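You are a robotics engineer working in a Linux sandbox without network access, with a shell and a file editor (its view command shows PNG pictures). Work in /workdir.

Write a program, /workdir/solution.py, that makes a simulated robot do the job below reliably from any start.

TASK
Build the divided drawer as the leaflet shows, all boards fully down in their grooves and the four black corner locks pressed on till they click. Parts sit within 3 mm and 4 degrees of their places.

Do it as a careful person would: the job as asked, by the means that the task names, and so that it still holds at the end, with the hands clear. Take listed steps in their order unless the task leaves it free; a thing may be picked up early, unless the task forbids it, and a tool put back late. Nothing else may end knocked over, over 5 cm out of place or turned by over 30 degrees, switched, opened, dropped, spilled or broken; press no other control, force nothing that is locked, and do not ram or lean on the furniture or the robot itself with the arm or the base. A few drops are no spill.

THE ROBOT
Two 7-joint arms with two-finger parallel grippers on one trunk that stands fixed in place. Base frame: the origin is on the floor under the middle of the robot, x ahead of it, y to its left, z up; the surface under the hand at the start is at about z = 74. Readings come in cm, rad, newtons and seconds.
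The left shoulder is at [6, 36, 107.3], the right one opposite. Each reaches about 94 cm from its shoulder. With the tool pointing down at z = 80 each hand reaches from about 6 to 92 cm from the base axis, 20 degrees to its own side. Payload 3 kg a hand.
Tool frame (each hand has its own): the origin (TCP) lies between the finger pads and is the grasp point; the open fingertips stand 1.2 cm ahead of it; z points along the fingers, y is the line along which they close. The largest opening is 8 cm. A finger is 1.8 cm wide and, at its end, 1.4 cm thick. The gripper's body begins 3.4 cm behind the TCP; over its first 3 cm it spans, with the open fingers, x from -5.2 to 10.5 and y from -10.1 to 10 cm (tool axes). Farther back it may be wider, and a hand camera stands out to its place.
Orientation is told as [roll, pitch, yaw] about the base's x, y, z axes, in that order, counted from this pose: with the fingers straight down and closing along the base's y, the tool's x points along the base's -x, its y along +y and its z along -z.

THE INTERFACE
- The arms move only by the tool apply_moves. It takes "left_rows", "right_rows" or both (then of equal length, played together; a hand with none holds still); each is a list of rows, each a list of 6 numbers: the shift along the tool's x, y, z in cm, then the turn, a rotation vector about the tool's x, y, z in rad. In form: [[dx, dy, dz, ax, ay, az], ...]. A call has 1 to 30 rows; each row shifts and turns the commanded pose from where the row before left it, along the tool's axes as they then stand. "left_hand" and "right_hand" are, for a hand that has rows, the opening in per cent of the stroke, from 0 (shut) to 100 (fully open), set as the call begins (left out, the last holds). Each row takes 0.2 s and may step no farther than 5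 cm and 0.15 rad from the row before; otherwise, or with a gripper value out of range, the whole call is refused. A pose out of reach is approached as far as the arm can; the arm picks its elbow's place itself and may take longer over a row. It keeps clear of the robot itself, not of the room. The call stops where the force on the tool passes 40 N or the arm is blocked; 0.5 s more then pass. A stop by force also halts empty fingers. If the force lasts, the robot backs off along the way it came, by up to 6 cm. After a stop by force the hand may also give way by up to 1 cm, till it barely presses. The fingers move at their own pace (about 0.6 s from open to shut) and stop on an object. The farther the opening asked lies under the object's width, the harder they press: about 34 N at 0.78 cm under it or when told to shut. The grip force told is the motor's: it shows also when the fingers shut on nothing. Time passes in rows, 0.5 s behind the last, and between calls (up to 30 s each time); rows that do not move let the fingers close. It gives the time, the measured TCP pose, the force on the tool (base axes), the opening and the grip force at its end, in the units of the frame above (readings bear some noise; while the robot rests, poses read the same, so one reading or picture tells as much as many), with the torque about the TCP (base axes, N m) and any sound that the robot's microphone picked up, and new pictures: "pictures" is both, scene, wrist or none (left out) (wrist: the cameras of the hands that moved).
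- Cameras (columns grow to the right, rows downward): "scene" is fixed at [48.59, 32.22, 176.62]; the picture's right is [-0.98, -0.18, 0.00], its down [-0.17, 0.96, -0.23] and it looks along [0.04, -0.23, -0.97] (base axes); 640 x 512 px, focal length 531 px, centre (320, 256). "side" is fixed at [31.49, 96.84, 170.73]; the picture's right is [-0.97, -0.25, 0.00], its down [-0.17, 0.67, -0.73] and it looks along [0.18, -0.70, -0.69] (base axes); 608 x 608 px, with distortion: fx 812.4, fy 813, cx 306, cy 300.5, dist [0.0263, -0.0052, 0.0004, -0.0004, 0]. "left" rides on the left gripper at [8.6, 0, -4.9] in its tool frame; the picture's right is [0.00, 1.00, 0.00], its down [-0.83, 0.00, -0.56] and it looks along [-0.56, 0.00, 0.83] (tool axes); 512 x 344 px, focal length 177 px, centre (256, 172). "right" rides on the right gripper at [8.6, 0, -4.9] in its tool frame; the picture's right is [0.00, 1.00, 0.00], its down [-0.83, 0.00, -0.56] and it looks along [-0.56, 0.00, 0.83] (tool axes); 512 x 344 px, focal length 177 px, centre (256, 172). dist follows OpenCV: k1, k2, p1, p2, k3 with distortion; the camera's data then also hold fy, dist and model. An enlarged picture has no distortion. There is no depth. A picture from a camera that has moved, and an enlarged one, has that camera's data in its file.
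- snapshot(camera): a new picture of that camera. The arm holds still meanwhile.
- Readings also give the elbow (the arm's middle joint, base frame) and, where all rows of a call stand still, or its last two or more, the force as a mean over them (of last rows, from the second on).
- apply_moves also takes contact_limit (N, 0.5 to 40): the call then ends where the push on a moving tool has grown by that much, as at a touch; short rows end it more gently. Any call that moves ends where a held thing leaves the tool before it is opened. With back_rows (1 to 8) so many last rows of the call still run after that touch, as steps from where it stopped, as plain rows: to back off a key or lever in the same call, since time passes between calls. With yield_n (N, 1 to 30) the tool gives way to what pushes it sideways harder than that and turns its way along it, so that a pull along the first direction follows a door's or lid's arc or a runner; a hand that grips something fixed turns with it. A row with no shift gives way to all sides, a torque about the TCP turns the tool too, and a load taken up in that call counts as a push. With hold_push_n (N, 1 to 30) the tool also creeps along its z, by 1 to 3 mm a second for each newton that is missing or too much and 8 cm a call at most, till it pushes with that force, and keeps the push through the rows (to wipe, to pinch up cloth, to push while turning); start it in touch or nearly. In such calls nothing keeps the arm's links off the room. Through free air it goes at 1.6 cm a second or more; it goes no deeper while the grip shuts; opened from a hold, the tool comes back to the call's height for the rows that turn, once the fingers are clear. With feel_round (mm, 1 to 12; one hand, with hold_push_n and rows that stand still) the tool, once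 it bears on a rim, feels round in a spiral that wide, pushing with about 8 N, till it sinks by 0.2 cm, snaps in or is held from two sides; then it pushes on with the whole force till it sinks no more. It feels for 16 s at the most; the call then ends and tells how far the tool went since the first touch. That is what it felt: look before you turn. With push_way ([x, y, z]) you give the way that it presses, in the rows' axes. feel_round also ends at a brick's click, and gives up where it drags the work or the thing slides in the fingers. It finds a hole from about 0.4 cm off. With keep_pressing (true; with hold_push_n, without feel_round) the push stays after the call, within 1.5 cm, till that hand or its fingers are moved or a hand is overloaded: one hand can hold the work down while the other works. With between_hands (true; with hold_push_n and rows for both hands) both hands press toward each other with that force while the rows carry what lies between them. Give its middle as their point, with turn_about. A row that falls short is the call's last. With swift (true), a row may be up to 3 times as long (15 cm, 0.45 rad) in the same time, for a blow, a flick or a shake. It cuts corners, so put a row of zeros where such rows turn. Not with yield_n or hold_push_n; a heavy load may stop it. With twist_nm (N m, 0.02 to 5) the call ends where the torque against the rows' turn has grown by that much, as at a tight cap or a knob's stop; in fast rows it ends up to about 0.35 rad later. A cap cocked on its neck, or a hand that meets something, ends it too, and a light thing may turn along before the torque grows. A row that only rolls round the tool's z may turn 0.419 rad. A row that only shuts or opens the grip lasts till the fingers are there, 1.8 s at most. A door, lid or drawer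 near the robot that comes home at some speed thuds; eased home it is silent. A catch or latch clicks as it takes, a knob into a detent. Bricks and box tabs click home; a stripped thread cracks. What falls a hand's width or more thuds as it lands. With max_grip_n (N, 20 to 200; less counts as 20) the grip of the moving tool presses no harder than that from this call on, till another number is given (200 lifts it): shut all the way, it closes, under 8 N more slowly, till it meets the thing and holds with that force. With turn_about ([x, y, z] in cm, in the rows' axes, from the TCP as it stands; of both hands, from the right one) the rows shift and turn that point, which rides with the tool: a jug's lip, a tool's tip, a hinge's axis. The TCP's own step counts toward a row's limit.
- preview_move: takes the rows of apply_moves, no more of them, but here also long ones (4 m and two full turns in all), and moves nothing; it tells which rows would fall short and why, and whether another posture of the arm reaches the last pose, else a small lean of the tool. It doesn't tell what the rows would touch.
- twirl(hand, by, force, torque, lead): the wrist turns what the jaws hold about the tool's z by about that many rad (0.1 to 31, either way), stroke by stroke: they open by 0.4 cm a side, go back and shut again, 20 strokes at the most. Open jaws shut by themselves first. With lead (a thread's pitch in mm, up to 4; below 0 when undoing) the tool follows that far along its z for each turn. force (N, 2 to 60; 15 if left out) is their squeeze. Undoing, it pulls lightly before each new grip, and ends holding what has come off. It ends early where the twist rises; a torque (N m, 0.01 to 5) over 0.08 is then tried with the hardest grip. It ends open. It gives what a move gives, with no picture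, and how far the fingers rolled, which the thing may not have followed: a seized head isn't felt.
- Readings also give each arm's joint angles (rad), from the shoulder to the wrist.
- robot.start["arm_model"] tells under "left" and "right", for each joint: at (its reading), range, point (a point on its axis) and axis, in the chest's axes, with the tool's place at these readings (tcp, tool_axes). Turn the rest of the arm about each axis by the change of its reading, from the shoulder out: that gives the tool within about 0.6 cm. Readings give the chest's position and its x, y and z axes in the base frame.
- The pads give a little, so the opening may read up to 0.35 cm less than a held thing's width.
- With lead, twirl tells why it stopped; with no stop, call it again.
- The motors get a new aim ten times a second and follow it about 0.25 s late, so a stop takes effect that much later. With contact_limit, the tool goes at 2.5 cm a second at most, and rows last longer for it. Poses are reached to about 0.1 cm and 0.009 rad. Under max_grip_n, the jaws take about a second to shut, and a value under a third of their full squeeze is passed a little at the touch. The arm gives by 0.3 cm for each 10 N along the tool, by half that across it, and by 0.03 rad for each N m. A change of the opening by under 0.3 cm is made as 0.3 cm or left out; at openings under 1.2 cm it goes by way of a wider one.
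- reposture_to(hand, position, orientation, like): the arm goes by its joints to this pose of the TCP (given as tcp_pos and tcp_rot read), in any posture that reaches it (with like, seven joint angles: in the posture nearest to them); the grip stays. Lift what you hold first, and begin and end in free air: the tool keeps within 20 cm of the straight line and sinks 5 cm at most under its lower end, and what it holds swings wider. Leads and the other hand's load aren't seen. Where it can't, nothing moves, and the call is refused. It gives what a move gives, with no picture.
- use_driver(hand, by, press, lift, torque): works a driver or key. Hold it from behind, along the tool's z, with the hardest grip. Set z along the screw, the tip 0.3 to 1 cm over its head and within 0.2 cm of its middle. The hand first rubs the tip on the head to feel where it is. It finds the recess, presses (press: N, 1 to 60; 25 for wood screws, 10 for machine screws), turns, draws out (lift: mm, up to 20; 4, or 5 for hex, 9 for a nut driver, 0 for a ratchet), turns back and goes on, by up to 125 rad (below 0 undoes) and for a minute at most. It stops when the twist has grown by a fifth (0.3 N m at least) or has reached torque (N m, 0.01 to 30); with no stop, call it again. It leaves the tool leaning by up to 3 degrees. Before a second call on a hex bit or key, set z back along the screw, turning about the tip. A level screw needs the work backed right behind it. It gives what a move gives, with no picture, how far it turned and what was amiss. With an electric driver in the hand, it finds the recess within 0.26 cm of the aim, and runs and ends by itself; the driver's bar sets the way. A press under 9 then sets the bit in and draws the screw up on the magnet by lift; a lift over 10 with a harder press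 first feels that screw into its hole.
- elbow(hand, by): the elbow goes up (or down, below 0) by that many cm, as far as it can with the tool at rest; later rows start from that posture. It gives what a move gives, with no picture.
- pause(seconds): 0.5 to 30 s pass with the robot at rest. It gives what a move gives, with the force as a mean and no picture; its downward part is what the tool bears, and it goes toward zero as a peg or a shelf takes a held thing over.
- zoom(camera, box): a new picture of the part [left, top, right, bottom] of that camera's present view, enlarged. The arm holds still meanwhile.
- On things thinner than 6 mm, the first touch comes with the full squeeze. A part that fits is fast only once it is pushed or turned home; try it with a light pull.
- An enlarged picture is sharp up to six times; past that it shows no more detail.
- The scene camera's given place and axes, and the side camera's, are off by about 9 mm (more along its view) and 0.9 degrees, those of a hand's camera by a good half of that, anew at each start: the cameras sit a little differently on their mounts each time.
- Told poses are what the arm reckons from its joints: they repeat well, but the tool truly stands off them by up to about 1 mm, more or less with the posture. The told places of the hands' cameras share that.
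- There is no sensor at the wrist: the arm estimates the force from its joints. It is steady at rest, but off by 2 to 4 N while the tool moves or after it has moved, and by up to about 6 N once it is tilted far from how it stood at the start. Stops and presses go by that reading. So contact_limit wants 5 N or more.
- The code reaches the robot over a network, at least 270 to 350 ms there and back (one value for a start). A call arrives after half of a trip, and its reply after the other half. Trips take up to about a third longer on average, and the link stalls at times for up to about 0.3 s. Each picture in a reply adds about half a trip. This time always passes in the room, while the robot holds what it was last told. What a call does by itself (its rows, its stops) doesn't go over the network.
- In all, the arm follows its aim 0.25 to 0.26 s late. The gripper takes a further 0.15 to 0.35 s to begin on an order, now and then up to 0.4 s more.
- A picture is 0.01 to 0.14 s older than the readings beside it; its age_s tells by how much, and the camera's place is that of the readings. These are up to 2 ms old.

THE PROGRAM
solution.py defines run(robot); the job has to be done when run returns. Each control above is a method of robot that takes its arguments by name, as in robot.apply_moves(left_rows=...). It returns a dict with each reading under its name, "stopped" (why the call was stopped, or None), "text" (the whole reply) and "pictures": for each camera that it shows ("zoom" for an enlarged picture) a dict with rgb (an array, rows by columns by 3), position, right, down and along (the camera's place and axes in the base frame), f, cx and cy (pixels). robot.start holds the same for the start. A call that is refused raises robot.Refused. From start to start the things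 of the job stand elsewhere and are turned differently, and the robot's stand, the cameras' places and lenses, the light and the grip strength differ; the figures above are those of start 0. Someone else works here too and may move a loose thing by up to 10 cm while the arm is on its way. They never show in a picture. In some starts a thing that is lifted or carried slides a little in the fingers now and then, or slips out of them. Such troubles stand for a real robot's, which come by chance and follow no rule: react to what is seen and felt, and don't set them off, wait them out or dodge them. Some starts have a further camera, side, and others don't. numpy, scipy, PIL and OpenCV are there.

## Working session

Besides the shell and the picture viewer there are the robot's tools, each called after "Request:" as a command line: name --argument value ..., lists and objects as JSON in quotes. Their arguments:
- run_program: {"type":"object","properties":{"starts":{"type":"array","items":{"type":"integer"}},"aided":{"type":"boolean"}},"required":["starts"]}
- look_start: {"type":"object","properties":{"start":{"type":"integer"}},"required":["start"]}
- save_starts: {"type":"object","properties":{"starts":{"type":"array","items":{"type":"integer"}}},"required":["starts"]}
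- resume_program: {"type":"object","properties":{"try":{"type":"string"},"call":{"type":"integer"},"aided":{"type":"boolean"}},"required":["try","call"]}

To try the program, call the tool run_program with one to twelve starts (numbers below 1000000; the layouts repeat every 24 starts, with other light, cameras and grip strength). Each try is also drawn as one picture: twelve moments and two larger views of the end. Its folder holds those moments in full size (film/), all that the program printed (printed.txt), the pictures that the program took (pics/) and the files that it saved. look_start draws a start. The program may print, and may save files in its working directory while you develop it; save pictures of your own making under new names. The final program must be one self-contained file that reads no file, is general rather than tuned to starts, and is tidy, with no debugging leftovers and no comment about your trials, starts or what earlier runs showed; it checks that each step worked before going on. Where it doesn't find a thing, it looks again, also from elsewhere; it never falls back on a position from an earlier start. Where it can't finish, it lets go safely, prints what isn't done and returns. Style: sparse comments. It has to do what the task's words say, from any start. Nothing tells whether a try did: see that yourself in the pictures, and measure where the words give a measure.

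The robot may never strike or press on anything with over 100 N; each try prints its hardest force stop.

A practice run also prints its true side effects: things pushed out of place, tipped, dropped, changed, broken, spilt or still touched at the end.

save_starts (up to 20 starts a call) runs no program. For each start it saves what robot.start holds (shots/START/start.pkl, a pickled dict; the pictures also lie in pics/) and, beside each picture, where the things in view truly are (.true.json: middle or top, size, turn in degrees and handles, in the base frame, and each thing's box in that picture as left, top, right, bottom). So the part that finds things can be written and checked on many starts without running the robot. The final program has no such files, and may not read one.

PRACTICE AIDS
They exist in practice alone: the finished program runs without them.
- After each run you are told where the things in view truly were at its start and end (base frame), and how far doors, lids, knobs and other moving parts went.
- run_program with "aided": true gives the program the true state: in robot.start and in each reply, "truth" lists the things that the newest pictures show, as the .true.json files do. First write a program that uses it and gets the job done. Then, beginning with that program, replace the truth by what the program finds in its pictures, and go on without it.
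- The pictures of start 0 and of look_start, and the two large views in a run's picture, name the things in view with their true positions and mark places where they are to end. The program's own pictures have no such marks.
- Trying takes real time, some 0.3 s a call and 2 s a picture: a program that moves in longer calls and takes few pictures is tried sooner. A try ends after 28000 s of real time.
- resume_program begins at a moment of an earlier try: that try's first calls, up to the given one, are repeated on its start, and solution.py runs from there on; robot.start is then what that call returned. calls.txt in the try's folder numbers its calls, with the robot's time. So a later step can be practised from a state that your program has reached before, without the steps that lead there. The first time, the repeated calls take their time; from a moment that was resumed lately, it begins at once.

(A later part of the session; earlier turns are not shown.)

```bash
cd /workdir; cat src/c_vision.py
```

```text
# ---------------------------------------------------------------- fitting shapes to pictures

SLANTS = 12


class Lens:
    """How a camera truly sits against its told place, and how well shapes agree with its pictures then."""

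    def __init__(self, shift, angle):
        self.T = np.eye(4)
        self.home = np.eye(4)
        self.sigma = np.repeat([shift, angle], 3)
        self.quality = None


class Body:
    """A shape at a pose; sigma tells how far each of its six freedoms may lie from where it began."""

    def __init__(self, shape, T, sigma=None):
        self.shape, self.T, self.home = shape, T.copy(), T.copy()
        self.sigma = None if sigma is None else np.array(sigma, float)


class View:
    def __init__(self, picture, lens, blockers=(), camera=None):
        self.rgb = np.asarray(picture["rgb"])
        self.f, self.cx, self.cy = picture["f"], picture["cx"] - 0.5, picture["cy"] - 0.5
        if picture.get("dist") is not None:
            K = np.array([[self.f, 0, self.cx], [0, picture.get("fy", self.f), self.cy], [0, 0, 1]])
            plain = np.array([[self.f, 0, self.cx], [0, self.f, self.cy], [0, 0, 1]])
            self.rgb = cv2.undistort(self.rgb, K, np.array(picture["dist"], float), None, plain)
        self.height, self.width = self.rgb.shape[:2]
        self.tone = cv2.GaussianBlur(np.log(self.rgb.astype(np.float32) + 40), (0, 0), 0.7)
        axes = np.array([picture["right"], picture["down"], picture["along"]]).T
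        self.told = pose(Rotation.from_matrix(axes).as_matrix(), picture["position"])
        self.lens, self.blockers, self.camera = lens, list(blockers), camera
        self._ridges = self._distances = None

    @property
    def T(self):
        return self.told @ self.lens.T

    def project(self, points):
        q = apply(inv(self.T), points)
        depth = np.maximum(q[..., 2:], 1e-3)
        return q[..., :2] / depth * self.f + (self.cx, self.cy), q

    def shows(self, points, border=3):
        uv, q = self.project(points)
        return ((q[..., 2] > 1) & (uv[..., 0] > border) & (uv[..., 0] < self.width - 1 - border)
                & (uv[..., 1] > border) & (uv[..., 1] < self.height - 1 - border))

    def onto(self, uv, z):
        """Where the rays through these pixels meet the level z."""
        uv = np.asarray(uv, float)
        rays = np.concatenate([(uv - (self.cx, self.cy)) / self.f, np.ones(uv.shape[:-1] + (1,))], -1) @ self.T[:3, :3].T
        return self.T[:3, 3] + rays * ((z - self.T[2, 3]) / rays[..., 2:])

    def sample(self, uv, image=None):
        uv = np.asarray(uv, np.float32)
        flat = uv.reshape(-1, 2)
        grid = np.pad(flat, ((0, -len(flat) % 1024), (0, 0))).reshape(-1, 1024, 2)
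        out = cv2.remap(self.tone if image is None else image, grid, None, cv2.INTER_LINEAR, borderMode=cv2.BORDER_REPLICATE)
        return out.reshape(grid.shape[0] * 1024, -1)[:len(flat)].reshape(uv.shape[:-1] + (-1,))

    def bare(self, points, bodies):
        """Tells for each point whether its pixel is in the picture and clear of the bodies' outlines."""
        mask = np.ones((self.height, self.width), np.uint8)
        for body in [*bodies, *self.blockers]:
            for box in body.shape.boxes:
                uv, q = self.project(apply(body.T, list(itertools.product(*box.T))))
                if q[:, 2].min() > 0.3:
                    cv2.fillConvexPoly(mask, cv2.convexHull(np.int32(uv.round())), 0)
        return self.shows(points, 1) & (self.sample(self.project(points)[0], mask)[..., 0] > 0)

    def ridges(self):
        """The pixels on edges, as rows of (column, row, slant of the normal, weight)."""
        if self._ridges is None:
            grey = self.tone.mean(2, keepdims=True)
            layers = np.concatenate([grey, 1.7 * (self.tone - grey)], 2)
            gx, gy = (cv2.Sobel(layers, cv2.CV_32F, k, 1 - k, scale=0.125) for k in (1, 0))
            xx, xy, yy = (gx * gx).sum(2), (gx * gy).sum(2), (gy * gy).sum(2)
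            strength = np.sqrt(np.hypot(xx - yy, 2 * xy))
            slant = np.arctan2(2 * xy, xx - yy) / 2
            pixels = np.stack(np.meshgrid(np.arange(self.width), np.arange(self.height)), -1)
            across = np.stack([np.cos(slant), np.sin(slant)], -1)
            ridge = strength > max(0.025, 3 * np.median(strength))
            for side in (-1, 1):
                ridge &= strength >= self.sample(pixels + side * across, strength)[..., 0]
            self._ridges = np.c_[pixels[ridge], slant[ridge], (strength / (strength + 0.03))[ridge]]
        return self._ridges

    def only(self, keep):
        """The same view with some of its ridges."""
        view = copy.copy(self)
        view._ridges, view._distances = self.ridges()[keep], None
        return view

    def nearness(self, radius):
        """For each slant and pixel: how near an edge of that slant lies, less what clutter would give."""
        if self._distances is None:
            blanks = np.ones((SLANTS, self.height, self.width), np.uint8)
            u, v, slant, _ = self.ridges().T
            for k, blank in enumerate(blanks):
                blank[np.int32(v), np.int32(u)] = abs(wrap(2 * slant - 2 * np.pi * k / SLANTS)) > 6.0 / SLANTS
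            self._distances = np.float16([cv2.distanceTransform(b, cv2.DIST_L2, 3).clip(0, 200) for b in blanks])
        near = np.maximum(0, 1 - (np.float32(self._distances) / radius) ** 2)
        near -= 0.7 * near.mean(0)
        near[:, (0, -1), :] = near[:, :, (0, -1)] = 0
        return near


def snapshot(robot, camera, lens, blockers=()):
    return View(robot.snapshot(camera=camera)["pictures"][camera], lens, blockers, camera)


def zoom(robot, view, points, most):
    """An enlarged picture of a present view that holds the points."""
    size = np.array([view.width, view.height])
    uv = np.clip(view.project(np.reshape(points, (-1, 3)))[0], 0, size)
    extent = size * np.clip((np.ptp(uv, axis=0) / size).max(), 1 / most, 1)
    corner = np.clip((uv.min(0) + uv.max(0) - extent) / 2, 0, size - extent)
    reply = robot.zoom(camera=view.camera, box=[*corner.tolist(), *(corner + extent).tolist()])
    return View(reply["pictures"]["zoom"], view.lens, view.blockers)


def hidden(points, eye, bodies):
    covered = np.zeros(len(points), bool)
    for body in bodies:
        if not len(body.shape.boxes) or not len(points):
            continue
        back = inv(body.T)
        p = apply(back, points).astype(np.float32)
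        ray = apply(back, eye).astype(np.float32) - p
        ray[abs(ray) < 1e-6] = 1e-6
        boxes = (body.shape.boxes + [[0.02], [-0.02]]).astype(np.float32)
        enter, leave = np.float32(0), np.float32(1)
        for k in range(3):
            a, b = ((boxes[None, :, side, k] - p[:, k, None]) / ray[:, k, None] for side in (0, 1))
            enter, leave = np.maximum(enter, np.minimum(a, b)), np.minimum(leave, np.maximum(a, b))
        covered |= (enter < leave).any(1)
    return covered


class Marks:
    """The points on a body's edges that a view shows."""

    def __init__(self, view, body, others=(), spacing=5.0):
        self.view, self.body = view, body
        points, along, ids = body.shape.samples()
        world = apply(body.T, points)
        keep = np.flatnonzero(view.shows(world))
        if len(keep):
            uv = view.project(world[keep])[0]
            step = np.r_[0, np.minimum(np.linalg.norm(np.diff(uv, axis=0), axis=1), spacing)]
            cell = np.cumsum(step) // spacing + ids[keep] * 1e6
            first = np.flatnonzero(np.r_[True, np.diff(cell) != 0])
            keep = keep[(first + np.r_[first[1:], len(keep)] - 1) // 2]
            ahead = view.project(apply(body.T, points[keep] + along[keep] * 0.1))[0] - view.project(world[keep])[0]
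            length = np.linalg.norm(np.diff(body.shape.edges, axis=1)[ids[keep], 0], axis=1)
            keep = keep[np.linalg.norm(ahead, axis=1) * length * 10 > 3.5]
            keep = keep[~hidden(world[keep], view.T[:3, 3], [body, *others, *view.blockers])]
        self.points, self.along, self.ids = points[keep], along[keep], ids[keep]

    def __len__(self):
        return len(self.points)

    def place(self, T=None):
        """Pixels, normals in the picture and camera coordinates."""
        T = self.body.T if T is None else T
        uv, q = self.view.project(apply(T, self.points))
        d = self.view.project(apply(T, self.points + self.along * 0.02))[0] - uv
        d /= np.linalg.norm(d, axis=1, keepdims=True) + 1e-9
        return uv, np.c_[-d[:, 1], d[:, 0]], q

    def profiles(self, reach):
        """Edge strength across each mark, in steps of half a pixel out to reach pixels."""
        uv, normal, _ = self.place()
        offsets = np.arange(-2 * reach - 2, 2 * reach + 3) / 2
        tangent = np.c_[normal[:, 1], -normal[:, 0]]
        line = uv[:, None] + normal[:, None] * offsets[:, None]
        strip = sum(self.view.sample(line + k * tangent[:, None]) for k in (-1.4, 0, 1.4)) / 3
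        slope = (strip[:, 3:-1] - strip[:, 1:-3]) + (strip[:, 4:] - strip[:, :-4]) / 2
        grey = slope.mean(2, keepdims=True)
        return np.sqrt(grey[..., 0] ** 2 + 3 * ((slope - grey) ** 2).sum(2)) / 2

    def match(self, reach):
        """Finds the likeliest edge near each mark."""
        uv, self.normal, _ = self.place()
        self.reach, width = reach, int(np.ceil(reach)) + 1
        strength = self.profiles(width)
        offsets = np.arange(-2 * width + 1, 2 * width) / 2
        before, here, after = strength[:, :-2], strength[:, 1:-1], strength[:, 2:]
        peak = (here >= before) & (here > after) & (here > 0.012) & (abs(offsets) <= reach)
        merit = peak * here / (here + 0.05) * np.exp(-0.5 * (offsets / (0.6 * reach)) ** 2)
        rows, best = np.arange(len(uv)), merit.argmax(1)
        a, b, c = before[rows, best], here[rows, best], after[rows, best]
        offset = offsets[best] + 0.25 * (a - c) / np.minimum(a - 2 * b + c, -1e-9)
        found = merit[rows, best] > 0
        self.weight = found * b / (b + 0.03)
        self.found = uv + self.normal * np.where(found, offset, 0)[:, None]

    def residuals(self):
        uv, _, q = self.place()
        pull = self.view.f / q[:, 2:] * np.c_[self.normal, -(self.normal * q[:, :2]).sum(1) / q[:, 2]]
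        own = pull @ (self.view.T[:3, :3].T @ self.body.T[:3, :3])
        return (((uv - self.found) * self.normal).sum(1),
                np.c_[own, np.cross(self.points, own)], -np.c_[pull, np.cross(q, pull)])

    def support(self, within=1.0):
        """How well each mark lies on an edge, from 0 to 1."""
        self.match(3.0)
        return self.weight * np.exp(-0.5 * (self.residuals()[0] / within) ** 2)


def mark(views, bodies, others=()):
    marks = [Marks(v, b, [o for o in [*bodies, *others] if o is not b]) for v in views for b in bodies]
    return [m for m in marks if len(m)]


def settle(marks, free):
    """Moves the free bodies and lenses so that the marks fall on the edges matched to them."""
    slot = {id(thing): slice(6 * i, 6 * i + 6) for i, thing in enumerate(free)}
    for _ in range(3):
        H, g = np.zeros((6 * len(free),) * 2), np.zeros(6 * len(free))
        for thing in free:
            s = slot[id(thing)]
            H[s, s] += np.diag(thing.sigma ** -2.0)
            g[s] += untwist(inv(thing.home) @ thing.T) / thing.sigma ** 2
        for m in marks:
            r, by_body, by_lens = m.residuals()
            J = np.zeros((len(r), len(g)))
            for thing, part in ((m.body, by_body), (m.view.lens, by_lens)):
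                if id(thing) in slot:
                    J[:, slot[id(thing)]] = part
            w = m.weight / (1 + (r / (0.35 * m.reach)) ** 2) ** 2 / (0.3 + 0.05 * np.bincount(m.ids)[m.ids])
            H += J.T @ (J * w[:, None])
            g += J.T @ (w * r)
        step = -np.linalg.solve(H, g)
        for thing in free:
            thing.T = thing.T @ twist(step[slot[id(thing)]])
    spread = np.sqrt(np.diag(np.linalg.inv(H)))
    for thing in free:
        thing.spread = spread[slot[id(thing)]]


def fit(views, bodies, others=(), lenses=(), reach=(0.3, 0.2, 0.12, 0.06)):
    """Draws bodies and lenses onto the edges within each reach in turn. Returns how well they then agree."""
    marks = []
    for stage, width in enumerate(reach):
        if stage % 2 == 0:
            marks = mark(views, bodies, others)
        if not marks:
            return 0.0
        for m in marks:
            m.match(float(np.clip(width * m.view.f / np.median(m.place()[2][:, 2]), 1.5, 40)))
        settle(marks, [b for b in bodies if b.sigma is not None] + list(lenses))
    return agreement(marks)


def agreement(marks):
    if not marks:
        return 0.0
    support = np.concatenate([m.support(max(0.8, m.view.f / 600)) for m in marks])
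    return float(support.sum() / (len(support) + 10))


def span(half, step):
    return np.arange(-round(half / step), round(half / step) + 1) * step


def search(views, shape, frames, grid, grain, count=1):
    """The likeliest poses of a shape among the frames, each shifted over a grid (x, y, z) in the middle one's axes."""
    points, along, _ = shape.samples()
    level = np.flatnonzero(abs(along[:, 2]) < 0.95)
    level = level[np.linspace(0, len(level) - 1, min(len(level), int(200 / grain ** 0.7))).astype(int)]
    middle = frames[len(frames) // 2]
    shifts = np.array(list(itertools.product(*grid))) @ middle[:3, :3].T
    score = np.zeros((len(frames), len(shifts)), np.float32)
    for view in views:
        back = inv(view.T)
        moves = (shifts @ back[:3, :3].T).astype(np.float32)
        field = view.nearness(max(1.5, 1.3 * grain * view.f / np.linalg.norm(view.T[:3, 3] - middle[:3, 3])))
        for k, T in enumerate(frames):
            seen = back @ T
            p, d = apply(seen, points[level]).astype(np.float32), (along[level] @ seen[:3, :3].T).astype(np.float32)
            depth = np.maximum(p[:, 2] + moves[:, 2:], 0.1)
            x, y = (p[:, 0] + moves[:, :1]) / depth, (p[:, 1] + moves[:, 1:2]) / depth
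            slant = np.arctan2(x * d[:, 2] - d[:, 0], d[:, 1] - y * d[:, 2])
            bins = np.rint(slant * (SLANTS / np.pi)).astype(np.int32) % SLANTS
            u = np.clip(x * view.f + (view.cx + 0.5), 0, view.width - 1).astype(np.int32)
            v = np.clip(y * view.f + (view.cy + 0.5), 0, view.height - 1).astype(np.int32)
            score[k] += field[bins, v, u].mean(1)
    cube = score.reshape([len(frames)] + [len(g) for g in grid])
    peaks = np.argwhere((cube >= ndimage.maximum_filter(cube, 5)).reshape(score.shape))
    peaks = peaks[np.argsort(-score[tuple(peaks.T)])[:count]]
    return [shifted(frames[k], shifts[i]) for k, i in peaks]


def turned(T, half, step):
    return [T @ planar(0, 0, 0, a) for a in span(half, step)]


def home_in(views, shape, T, others=(), within=1.5, depth=0.0):
    """Fits a shape that stands on the table near T. Returns how well it agrees, and its pose."""
    T = search(views, shape, turned(T, 0.07, 0.0175), (span(within, 0.3), span(within, 0.3), span(depth, 0.6)), 0.3)[0]
    body = Body(shape, T, [1, 1, 0.1 + depth, 0.003 + 0.01 * depth, 0.003 + 0.01 * depth, 0.05])
    return fit(views, [body], others, reach=(0.4, 0.3, 0.15, 0.08)), body.T


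def locate(views, shape, T, within, angle, others=(), depth=0.0, count=4):
    """Looks for a shape on the table round T. Returns (agreement, pose) pairs, the best first."""
    grain = 0.8 if max(within) < 20 else 1.2
    rough = search(views, shape, turned(T, angle, grain / 12), (span(within[0], grain), span(within[1], grain), [0]), grain, 12 * count)
    rough = itertools.islice((guess for guess in rough if not overlaps(shape, guess, others)), count)
    return sorted((home_in(views, shape, guess, others, depth=depth) for guess in rough), key=lambda found: -found[0])


def overlaps(shape, T, bodies):
    """Tells whether a shape would stand in good part where one of the bodies stands."""
    for body in bodies:
        low, high = body.shape.boxes[:, 0, :2].min(0), body.shape.boxes[:, 1, :2].max(0)
        p = apply(inv(body.T) @ T, shape.samples()[0][::20])[:, :2]
        if abs(body.T[2, 3] - TABLE) < 1 and ((p > low) & (p < high)).all(1).mean() > 0.25:
            return True
    return False


def calibrate(views, body, lens):
    """Finds how a camera sits, and the body's place with it if that is free, from views of the body."""
    for within, depth in ((3.0, 1.8), (1.5, 0.6)):
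        found, marks = [home_in([view], body.shape, body.T, within=within, depth=depth) for view in views], []
        for view, (score, T) in zip(views, found):
            m = Marks(view, Body(body.shape, T))
            if len(m) and score >= 0.75 * max(f[0] for f in found):
                m.match(2.0)
                m.body, m.reach = body, 100
                marks.append(m)
        settle(marks, [lens] + [body] * (body.sigma is not None))
    return fit(views, [body], lenses=[lens], reach=(0.5, 0.4, 0.3, 0.2, 0.12, 0.06))


def clearance(points, bodies):
    """The least distance from the points to the bodies; below zero inside one."""
    least = 5.0
    for body in bodies:
        low, high = body.shape.boxes[:, 0], body.shape.boxes[:, 1]
        p = apply(inv(body.T), points)
        p = p[((p > low.min(0) - least) & (p < high.max(0) + least)).all(1)][:, None]
        if len(p):
            out = np.maximum(low - p, p - high)
            least = min(least, (np.linalg.norm(np.maximum(out, 0), axis=2) + np.minimum(out.max(2), 0)).min())
    return least
```

```bash
cd /workdir; cat src/d_arm.py src/e_bench.py
```

```text
# ---------------------------------------------------------------- the arms

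class Lost(Trouble):
    """A part isn't where it should be. T is the pose at which it was last known."""

    def __init__(self, kind, T):
        super().__init__(f"the {kind.name} got lost")
        self.kind, self.T = kind, T


class Stuck(Trouble):
    """A hand doesn't get to a pose."""


class Arm:
    STROKE = 8.0
    STRETCH, WRIST_BACK, WRIST_OFFSET = 71.9, 20.7, 8.8
    ROLL_RANGE = np.radians(164)

    def __init__(self, robot, side):
        self.robot, self.side = robot, side
        self.sign = 1 if side == "left" else -1
        self.shoulder = np.array(robot.start["chest position"]) + (6, 36 * self.sign, 0)
        self.gate = tool_pose((36, 45 * self.sign, TABLE + 38), 0.4 * self.sign)
        self.rest = tool_pose((12, 69 * self.sign, TABLE + 38), 1.2 * self.sign)
        self.lens, self.parked = Lens(0.6, 0.015), False
        self.load, self.sounds, self.shunned = None, "", []
        self.read(robot.start)
        self.easy_joints = list(self.joints)
        self.eye = View(robot.start["pictures"][side], self.lens)
        self.eye.told = inv(self.T) @ self.eye.told

    def read(self, reply):
        rot = Rotation.from_euler("xyz", reply[self.side + "_tcp_rot"]).as_matrix() @ FLIP
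        self.T = pose(rot, reply[self.side + "_tcp_pos"])
        self.gap, self.joints = reply[self.side + "_finger_gap"], reply[self.side + "_joint angles"]
        self.force = np.array(reply.get(self.side + "_mean force") or reply[self.side + "_wrist_force"])
        self.sounds += " ".join(line for line in reply.get("text", "").splitlines() if line.startswith("heard"))

    def roll(self, T):
        """The middle of the wrist's range of yaw at this place, and the tool's yaw from it."""
        out = T[:3, 3] - self.WRIST_BACK * T[:3, 2] - self.shoulder
        middle = np.arctan2(out[1], out[0]) - self.sign * np.pi / 4
        return middle, wrap(np.arctan2(-T[0, 1], T[1, 1]) - middle)

    def wrist(self, T):
        """The wrist's frame for a pose of the tool, with y along its housing."""
        out = T[:3, 3] - self.WRIST_BACK * T[:3, 2] - self.shoulder
        side = out - (out @ T[:3, 2]) * T[:3, 2]
        side /= np.linalg.norm(side) + 1e-9
        return pose(np.c_[side, self.sign * np.cross(T[:3, 2], side), T[:3, 2]], self.shoulder + out - self.WRIST_OFFSET * side)

    def room(self, T, skin, bodies):
        """How far the wrist and the points that ride with the tool stay from the bodies, the table and the trunk."""
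        return clearance(np.r_[apply(T, skin), apply(self.wrist(T), WRIST)], [*bodies, Body(TRUNK, np.eye(4))])

    def slack(self, T):
        """How many cm the arm has to spare at this pose; the wrist's roll counts a cm for five degrees."""
        out = T[:3, 3] - self.WRIST_BACK * T[:3, 2] - self.shoulder
        along = out @ T[:3, 2]
        stretch = np.hypot(along, np.sqrt(max(out @ out - along ** 2, 0)) - self.WRIST_OFFSET)
        return min(self.STRETCH - stretch, stretch - 20, np.degrees(self.ROLL_RANGE - abs(self.roll(T)[1])) / 5)

    def strain(self, *poses):
        """A cost for poses near the end of the arm's range, or near one that failed."""
        least = min(self.slack(T) for T in poses)
        failures = sum(apart(poses[0], raised(T, poses[0][2, 3] - T[2, 3]), np.eye(3) * 10) < 1.5 for T in self.shunned)
        return np.inf if least < 0.05 else 6 * max(0, 1 - least / 5) ** 2 + 4 * failures

    def between(self, a, b, share):
        yaw_a, yaw_b = sum(self.roll(a)), sum(self.roll(b))
        lean_a, lean_b = turn([0, 0, -yaw_a]) @ a[:3, :3], turn([0, 0, -yaw_b]) @ b[:3, :3]
        lean = lean_a @ turn(share * untwist(pose(lean_a.T @ lean_b))[3:])
        return pose(turn([0, 0, yaw_a + share * (yaw_b - yaw_a)]) @ lean, a[:3, 3] + share * (b[:3, 3] - a[:3, 3]))

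    def steps(self, poses, step=4.0):
        path = [poses[0]]
        for a, b in zip(poses, poses[1:]):
            angle = 8 * np.linalg.norm(untwist(inv(a) @ self.between(a, b, 1 / 8))[3:])
            count = int(np.ceil(max(np.linalg.norm(b[:3, 3] - a[:3, 3]) / step, angle / min(0.13, step / 25), 1) - 1e-6))
            path += [self.between(a, b, (k + 1) / count) for k in range(count)]
        return path

    def rows(self, poses, step):
        path = self.steps([self.T, *poses], step)
        return [untwist(inv(a) @ b).tolist() for a, b in zip(path, path[1:])]

    def reaches(self, *poses):
        reply = self.robot.preview_move(**{self.side + "_rows": self.rows(poses, 10.0)[:30]})
        return self.side + " hand would fall short" not in reply

    def move(self, *poses, opening=None, step=4.0, guard=None, **options):
        """Goes through the poses. Returns why it was stopped, if it was."""
        rows = self.rows(poses, step) + [[0.0] * 6] * (2 if poses else 1)
        if guard is not None:
            options["contact_limit"] = guard
        if opening is not None:
            options[self.side + "_hand"] = float(np.clip(100 * opening / self.STROKE, 0, 100))
        for first in range(0, len(rows), 30):
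            reply = self.robot.apply_moves(**{self.side + "_rows": rows[first:first + 30]}, **options)
            self.read(reply)
            if self.load is not None and self.gap < self.load.kind.thickness - 0.45 - 0.15 * (self.load.kind is LOCK):
                load, self.load = self.load, None
                raise Lost(load.kind, self.T @ load.T)
            if reply["stopped"]:
                return reply["stopped"]
        return None

    def lower(self, by, step, guard=None):
        return self.move(raised(self.T, -by), step=step, guard=guard)

    def twisted(self):
        return abs(self.joints[2]) > 1.2 and self.T[2, 2] < -0.85

    def straighten(self):
        """Brings the elbow back on top, with the tool at the gate or, if need be, farther out."""
        for T in (self.gate, shifted(self.gate, (20, -5 * self.sign, 0)), shifted(self.gate, (10, -5 * self.sign, 15))):
            self.move(T)
            angles = Rotation.from_matrix(T[:3, :3] @ FLIP).as_euler("xyz")
            try:
                return self.read(self.robot.reposture_to(hand=self.side, position=T[:3, 3].tolist(), orientation=angles.tolist(),
                                                         like=self.easy_joints))
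            except self.robot.Refused:
                continue

    def release(self, opening):
        self.load = None
        for _ in range(3):
            if not self.move(opening=opening) and self.gap > opening - 0.3:
                return
            self.lower(-0.2, 0.2)

    def align(self, goal, held, length, tolerance):
        """Brings a thing that rides with the tool to its place in spite of sticky joints, within (along, across)."""
        ends = [(length / 2, 0, 0), (-length / 2, 0, 0)]
        for attempt in range(10):
            miss = abs(apply(inv(goal @ held) @ self.T @ held, ends) - ends).max(0)
            error = (miss / (*tolerance, 0.25)).max()
            if error < 1 + max(0, attempt - 3) / 6:
                break
            self.move(self.between(self.T, goal, 1.0 if miss.max() > 0.3 else 0.7), step=1.5)
        return error

    def sees(self, T, points):
        """The share of the points that the camera would show, clear of the fingers, with the tool at T."""
        local = apply(inv(T), points)
        return (self.eye.shows(local, 8) & (self.eye.project(local)[0][:, 1] < 0.72 * self.eye.height)).mean()

    def skin(self, opening=None):
        parts = [PALM.skin(), fingers(self.gap if opening is None else opening).skin()]
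        return np.concatenate(parts + ([apply(self.load.T, self.load.kind.shape.skin())] if self.load else []))

    def bodies(self, T):
        """The hand and its wrist, as obstacles to the other hand."""
        return [Body(PALM + fingers(self.gap), T), Body(Shape(boxes=[[WRIST.min(0), WRIST.max(0)]]), self.wrist(T))]

    def look(self):
        own = Body(fingers(self.gap, 0.12) + Shape(boxes=[[(-3.0, -10, -9), (3.0, 10, -3.6)]]), self.T)
        held = [Body(self.load.kind.shape, self.T @ self.load.T)] if self.load else []
        return snapshot(self.robot, self.side, self.lens, [own] + held)

    def look_closely(self, points, most):
        view = self.look()
        points = points[view.shows(points, -20)]
        return [view, zoom(self.robot, view, points, most)] if len(points) else [view]


def from_tool(view):
    """A hand's picture, placed in the frame of its tool."""
    own, moved = view.blockers[0], copy.copy(view)
    moved.told, moved.blockers = inv(own.T) @ view.told, [Body(own.shape, np.eye(4))]
    return moved


class Load:
    """A part in a hand: its kind, its pose in the tool frame, and the tool's pose where it was taken."""

    def __init__(self, kind, T, origin):
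        self.kind, self.T, self.origin = kind, T, origin


# ---------------------------------------------------------------- the work place

class Stand:
    """The drawer or a holder, with the parts in it as (kind, pose in its frame)."""

    def __init__(self, name, bare, parts=()):
        self.name, self.bare, self.parts = name, bare, list(parts)
        self.T = self.home = self.sigma = None
        self.shape = self.without(None)

    def without(self, part):
        return sum((p[0].shape.at(p[1]) for p in self.parts if p is not part), self.bare)

    def add(self, kind, T):
        self.parts.append((kind, T))
        self.shape = self.without(None)

    def remove(self, part):
        self.parts = [p for p in self.parts if p is not part]
        self.shape = self.without(None)

    def level(self):
        return levelled(self.T, self.T[2, 3])


def corners(body):
    boxes = body.shape.boxes
    return apply(body.T, list(itertools.product(*zip(boxes[:, 0].min(0), boxes[:, 1].max(0)))))


class Bench:
    def __init__(self, robot):
        self.robot = robot
        self.arms = [Arm(robot, "left"), Arm(robot, "right")]
        self.lens = Lens(1.0, 0.02)
        self.drawer = Stand("drawer", BASE)
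        self.holders = [Stand("holder", holder_shape(*h), [(kind, planar(0, y, SHELF)) for kind, y in h[0]]) for h in HOLDERS]
        self.leaflets, self.fallen, self.locks, self.misses = [], [], [], []
        self.table_colour = None

    def stands(self, but=None):
        return [s for s in [self.drawer, *self.holders] if s.T is not None and s is not but]

    def things(self, but=None):
        return self.stands(but) + self.leaflets + [part for part in self.fallen + self.locks if part is not but]

    # moving about

    def cruise(self):
        """The height over which the hands are clear of all parts."""
        return max([TABLE + STUD_TOP] + [corners(board)[:, 2].max() for board in self.fallen]) + 1.6

    def route(self, arm, start, goal, skin):
        """A way over the parts and round the leaflets, with the room that it leaves."""
        a, b = (raised(T, max(0, self.cruise() - apply(T, skin)[:, 2].min())) for T in (start, goal))
        middle = arm.between(a, b, 0.5)
        dip = max(0, self.cruise() - apply(middle, skin)[:, 2].min())
        a, b = raised(a, dip), raised(b, dip)
        inward = (arm.shoulder - middle[:3, 3]) * (1, 1, 0)
        tall = self.leaflets + [body for other in self.arms if other is not arm and other.load for body in other.bodies(other.T)]

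        def room(poses):
            return min(min(arm.slack(T), arm.room(T, skin, tall)) for T in poses)

        wanted, best = min(2.0, room([a, b]) - 0.2), None
        for pull, rise in ((0, 0), (6, 0), (12, 0), (18, 0), (12, 12)):
            back = pull * inward / np.linalg.norm(inward) + rise * UP
            way = [a, *(shifted(arm.between(a, b, share), back) for share in (0.2, 0.8) if pull), b]
            left = room(arm.steps(way, 3.0))
            if best is None or left > best[0]:
                best = left, way + [goal]
            if left >= wanted:
                break
        return best

    def travel(self, arm, goal, opening=None):
        for attempt in range(3):
            self.use(arm)
            way = self.route(arm, arm.T, goal, arm.skin())[1]
            stopped = arm.move(*way, opening=opening, step=3.0 if arm.load else 4.0)
            if apart(arm.T, goal, np.eye(3) * 10) < 0.8 and (attempt or not arm.twisted()):
                return
            if stopped:
                arm.lower(-3, 1.0)
        arm.shunned.append(goal)
        raise Stuck(f"the {arm.side} hand doesn't get to its place")

    def park(self, arm):
        if not arm.parked:
            way = self.route(arm, arm.T, arm.gate, arm.skin())[1]
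            arm.move(raised(way[0], 3), *way[1:], arm.rest)
            arm.parked = True

    def use(self, arm):
        """Gives this arm the room to work in."""
        for other in self.arms:
            if other is not arm:
                self.park(other)
        self.wake(arm)

    def wake(self, arm):
        if arm.parked or arm.twisted():
            if not arm.parked:
                arm.move(*self.route(arm, arm.T, arm.gate, arm.skin())[1])
            arm.parked = False
            arm.straighten()

    def vantages(self, arm, points, heights, tilts):
        """Tool poses from which the camera shows the points, as (cost, pose), the best first."""
        centre, found = np.mean(points, axis=0), []
        inward = (arm.shoulder - centre) * (1, 1, 0)
        for yaw, tilt, height, pull in itertools.product(np.arange(18) * np.pi / 9, tilts, heights, range(0, 41, 5)):
            eye = tool_pose((0, 0, 0), yaw, tilt) @ arm.eye.T
            ray = eye[:3, :3] @ (0, -0.3, 1)
            T = tool_pose(centre + ray * height / ray[2] - eye[:3, 3] + pull * inward / np.linalg.norm(inward), yaw, tilt)
            cost = arm.strain(T) + 0.06 * pull + 8 * (1 - arm.sees(T, points))
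            if cost < 9:
                found.append((cost, T))
        return sorted(found, key=lambda f: f[0])

    def first_free(self, arm, choices):
        skin = arm.skin()
        for _, T in choices:
            if apply(T, skin)[:, 2].min() > self.cruise() and arm.room(T, skin, self.leaflets) > 2.5:
                return T
        return None

    def aside(self, arm, T, offsets):
        """The easiest free pose beside T along the tool's y, far rather than near, or T itself."""
        choices = [(arm.strain(T @ planar(0, y)) - 0.2 * abs(y), T @ planar(0, y)) for y in offsets]
        found = self.first_free(arm, sorted((c for c in choices if np.isfinite(c[0])), key=lambda c: c[0]))
        return T if found is None else found

    def viewpoint(self, arm, eye, points):
        """A pose that brings the camera as near to eye as the arm can and shows the points, or None."""
        inward, choices = (arm.shoulder - eye) * (1, 1, 0), []
        for yaw, tilt, pull in itertools.product(np.arange(18) * np.pi / 9, (0.1, 0.45), range(0, 25, 4)):
            T = tool_pose(eye + pull * inward / np.linalg.norm(inward), yaw, tilt)
            T = shifted(T, T[:3, 3] - (T @ arm.eye.T)[:3, 3])
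            cost = arm.strain(T) + 0.25 * pull + 8 * (1 - arm.sees(T, points)) + 0.3 * abs(sum(arm.roll(T)) - sum(arm.roll(arm.T)))
            if cost < 11:
                choices.append((cost, T))
        return self.first_free(arm, sorted(choices, key=lambda c: c[0]))

    def lookout(self, arm, points, height, yaw, screens=()):
        """A pose near this yaw from which the camera shows the points past the screens, or None."""
        choices = [(cost + 0.2 * abs(sum(arm.roll(T)) - yaw), T) for cost, T in self.vantages(arm, points, [height], (0.1, 0.45))
                   if not hidden(points, (T @ arm.eye.T)[:3, 3], screens).any()]
        return self.first_free(arm, sorted(choices, key=lambda f: f[0]))

    def overlook(self, arm, points, height=40):
        """A picture of the points from well above, or None if this hand can't get one."""
        T = self.lookout(arm, points, height, sum(arm.roll(arm.T)))
        if T is None:
            return None
        self.travel(arm, T)
        return arm.look()

    def nearest_arms(self, point):
        return sorted(self.arms, key=lambda arm: np.linalg.norm(arm.shoulder - point))

    def clear_scene(self):
        for arm in self.arms:
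            self.park(arm)
        return snapshot(self.robot, "scene", self.lens)

    # finding the parts

    def ready(self, arm):
        """Learns how a hand's camera sits, by looking at the drawer from several sides."""
        self.use(arm)
        if arm.lens.quality:
            return []
        for _ in range(2):
            views, points = [], corners(self.drawer)
            for k, quarter in enumerate((0, 1, -1, -2) if arm.sign < 0 else (-1, -2, 0, 1)):
                choices = self.vantages(arm, points, ((30,), (22,))[k % 2], ((0.0, 0.2), (0.35,))[k // 2])
                T = self.first_free(arm, [(cost + 0.3 * abs(arm.roll(T)[1] - (quarter + 0.5) * 1.4), T) for cost, T in choices
                                          if abs(arm.roll(T)[1] - (quarter + 0.5) * 1.4) < 0.6])
                if T is not None:
                    self.travel(arm, T)
                    views.append(arm.look())
            if len(views) < 2:
                raise Trouble(f"the {arm.side} hand can't look at the drawer")
            guesses = [self.drawer.T]
            if not self.drawer.parts:
                guesses.append(self.drawer.T @ planar(2.4, 0, 0, np.pi))
            results = []
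            for guess in guesses:
                arm.lens.T, body = np.eye(4), Body(self.drawer.shape, guess, [3, 3, 0.1, 0.002, 0.002, 0.1])
                results.append((calibrate(views, body, arm.lens), arm.lens.T, body.T))
            quality, arm.lens.T, T = max(results, key=lambda r: r[0])
            singly = [home_in([view], self.drawer.shape, T)[0] for view in views]
            if quality > 0.4 and quality > 0.9 * np.mean(singly):
                arm.lens.quality, self.drawer.T = quality, T
                return views
            arm.lens.T = np.eye(4)
            self.find(self.drawer)
        raise Trouble(f"the {arm.side} camera doesn't show the drawer clearly")

    def wide_views(self):
        """Pictures of the whole table, first by the fixed camera, then by the hands."""
        yield self.clear_scene()
        for arm in self.arms:
            for x, y in ((58, 10), (55, 45)):
                view = self.overlook(arm, np.array([[x, arm.sign * y, TABLE]]), 48)
                if view is not None:
                    yield view

    def find(self, stand, views=()):
        """Looks for a stand all over the table."""
        others, best = self.stands(stand), (0.45, None)
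        for seen in itertools.chain([views] if views else [], ([view] for view in self.wide_views())):
            rough = not all(view.lens.quality for view in seen)
            for view in seen[:3]:
                found = locate([view], stand.shape, planar(62, 0, TABLE), (38, 78), np.pi, others, 3.0 * rough, 6)
                if not rough:
                    found = [home_in(seen, stand.shape, T @ planar(0, 0, 0, a), others) for _, T in found[:2] for a in (0, np.pi)]
                best = max([best, *found], key=lambda f: f[0])
                if best[1] is not None and best[0] > 0.88 * np.mean([v.lens.quality or 0.5 for v in seen]):
                    stand.T = levelled(best[1], TABLE)
                    return
        if best[1] is None:
            raise Trouble(f"the {stand.name} isn't to be seen")
        stand.T = levelled(best[1], TABLE)

    def find_leaflets(self, views):
        """Finds the stands with white sheets that face the robot."""
        self.leaflets, others = [], self.stands()
        guesses = [T for view in views for _, T in locate([view], LEAFLET, planar(80, 0, TABLE), (40, 80), 1.3, others)]
        for score, T in sorted((home_in(views, LEAFLET, T, others) for T in guesses), key=lambda f: -f[0]):
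            sheet = apply(T, [(-9.6 + 0.578 * z, y, z + 0.7) for z in range(2, 25, 3) for y in range(-19, 20, 3)])
            colours = np.concatenate([v.sample(v.project(sheet[v.shows(sheet)])[0], v.rgb) / self.table(v)
                                      for v in views if v.shows(sheet).any()] or [np.zeros((1, 3))])
            room = min(clearance(apply(other.T, other.shape.skin()), [Body(LEAFLET, T)]) for other in others + self.leaflets)
            new = all(apart(T, other.T, (0, 0, 0)) > 15 for other in self.leaflets)
            if score > 0.35 and (colours.min(1) > 1.1).mean() > 0.35 and room > -0.3 and new:
                self.leaflets.append(Body(LEAFLET, T))

    def table(self, view):
        """The table's colour in a picture, taken round the drawer."""
        spots = apply(self.drawer.T, [(x, y, 0) for x in (-20, -18, -16, 15.5, 17) for y in range(-36, 30, 3)])
        spots = spots[view.shows(spots)]
        spots = spots[~hidden(spots, view.T[:3, 3], self.things() + view.blockers)]
        if len(spots) > 10:
            self.table_colour = np.median(view.sample(view.project(spots)[0], view.rgb), axis=0) + 1.0
        return np.full(3, 140.0) if self.table_colour is None else self.table_colour

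    def survey(self):
        for arm in self.arms:
            arm.move(shifted(arm.T, (-8, 0, max(0, TABLE + 38 - arm.T[2, 3]))))
        scene = self.clear_scene()
        self.find(self.drawer, [scene])
        self.find_leaflets([scene])
        views = self.ready(self.nearest_arms(self.drawer.T[:3, 3])[0])
        self.drawer.home = self.drawer.level()
        quality = calibrate([scene], Body(BASE, self.drawer.T), self.lens)
        if quality > 0.35:
            self.lens.quality = quality
            views.insert(0, scene)
        for holder in self.holders:
            self.find(holder, views)
        fit([scene], [Body(s.shape, s.T) for s in self.stands()], lenses=[self.lens], reach=(0.6, 0.4, 0.3, 0.2))
        self.find_leaflets(views)

    def track(self, arm, stand, views):
        """Updates a stand's place from a hand's pictures, or looks for it anew. Tells whether it was about where known."""
        others, known = self.stands(stand), stand.T
        score, T = home_in(views, stand.shape, known, others, within=0.6)
        if score < 0.9 * arm.lens.quality:
            for _, guess in locate(views[:1], stand.shape, known, (11, 11), 0.5, others, count=3)[:2]:
                other = home_in(views, stand.shape, guess, others, within=0.6)
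                if other[0] > score + 0.04:
                    score, T = other
        if score > 0.6 * arm.lens.quality and apart(T, known, [(10, 0, 0), (-10, 0, 0)]) < 1.0:
            stand.T = T
            return True
        view = self.overlook(arm, corners(stand), 34)
        found = locate([view], stand.shape, known, (14, 14), 0.8, others) if view else []
        if found and found[0][0] > 0.8 * arm.lens.quality:
            stand.T = found[0][1]
        else:
            self.find(stand)
        if apart(stand.T, known, (0, 0, 0)) > 1.5:
            stand.home = stand.level()
        return False
```

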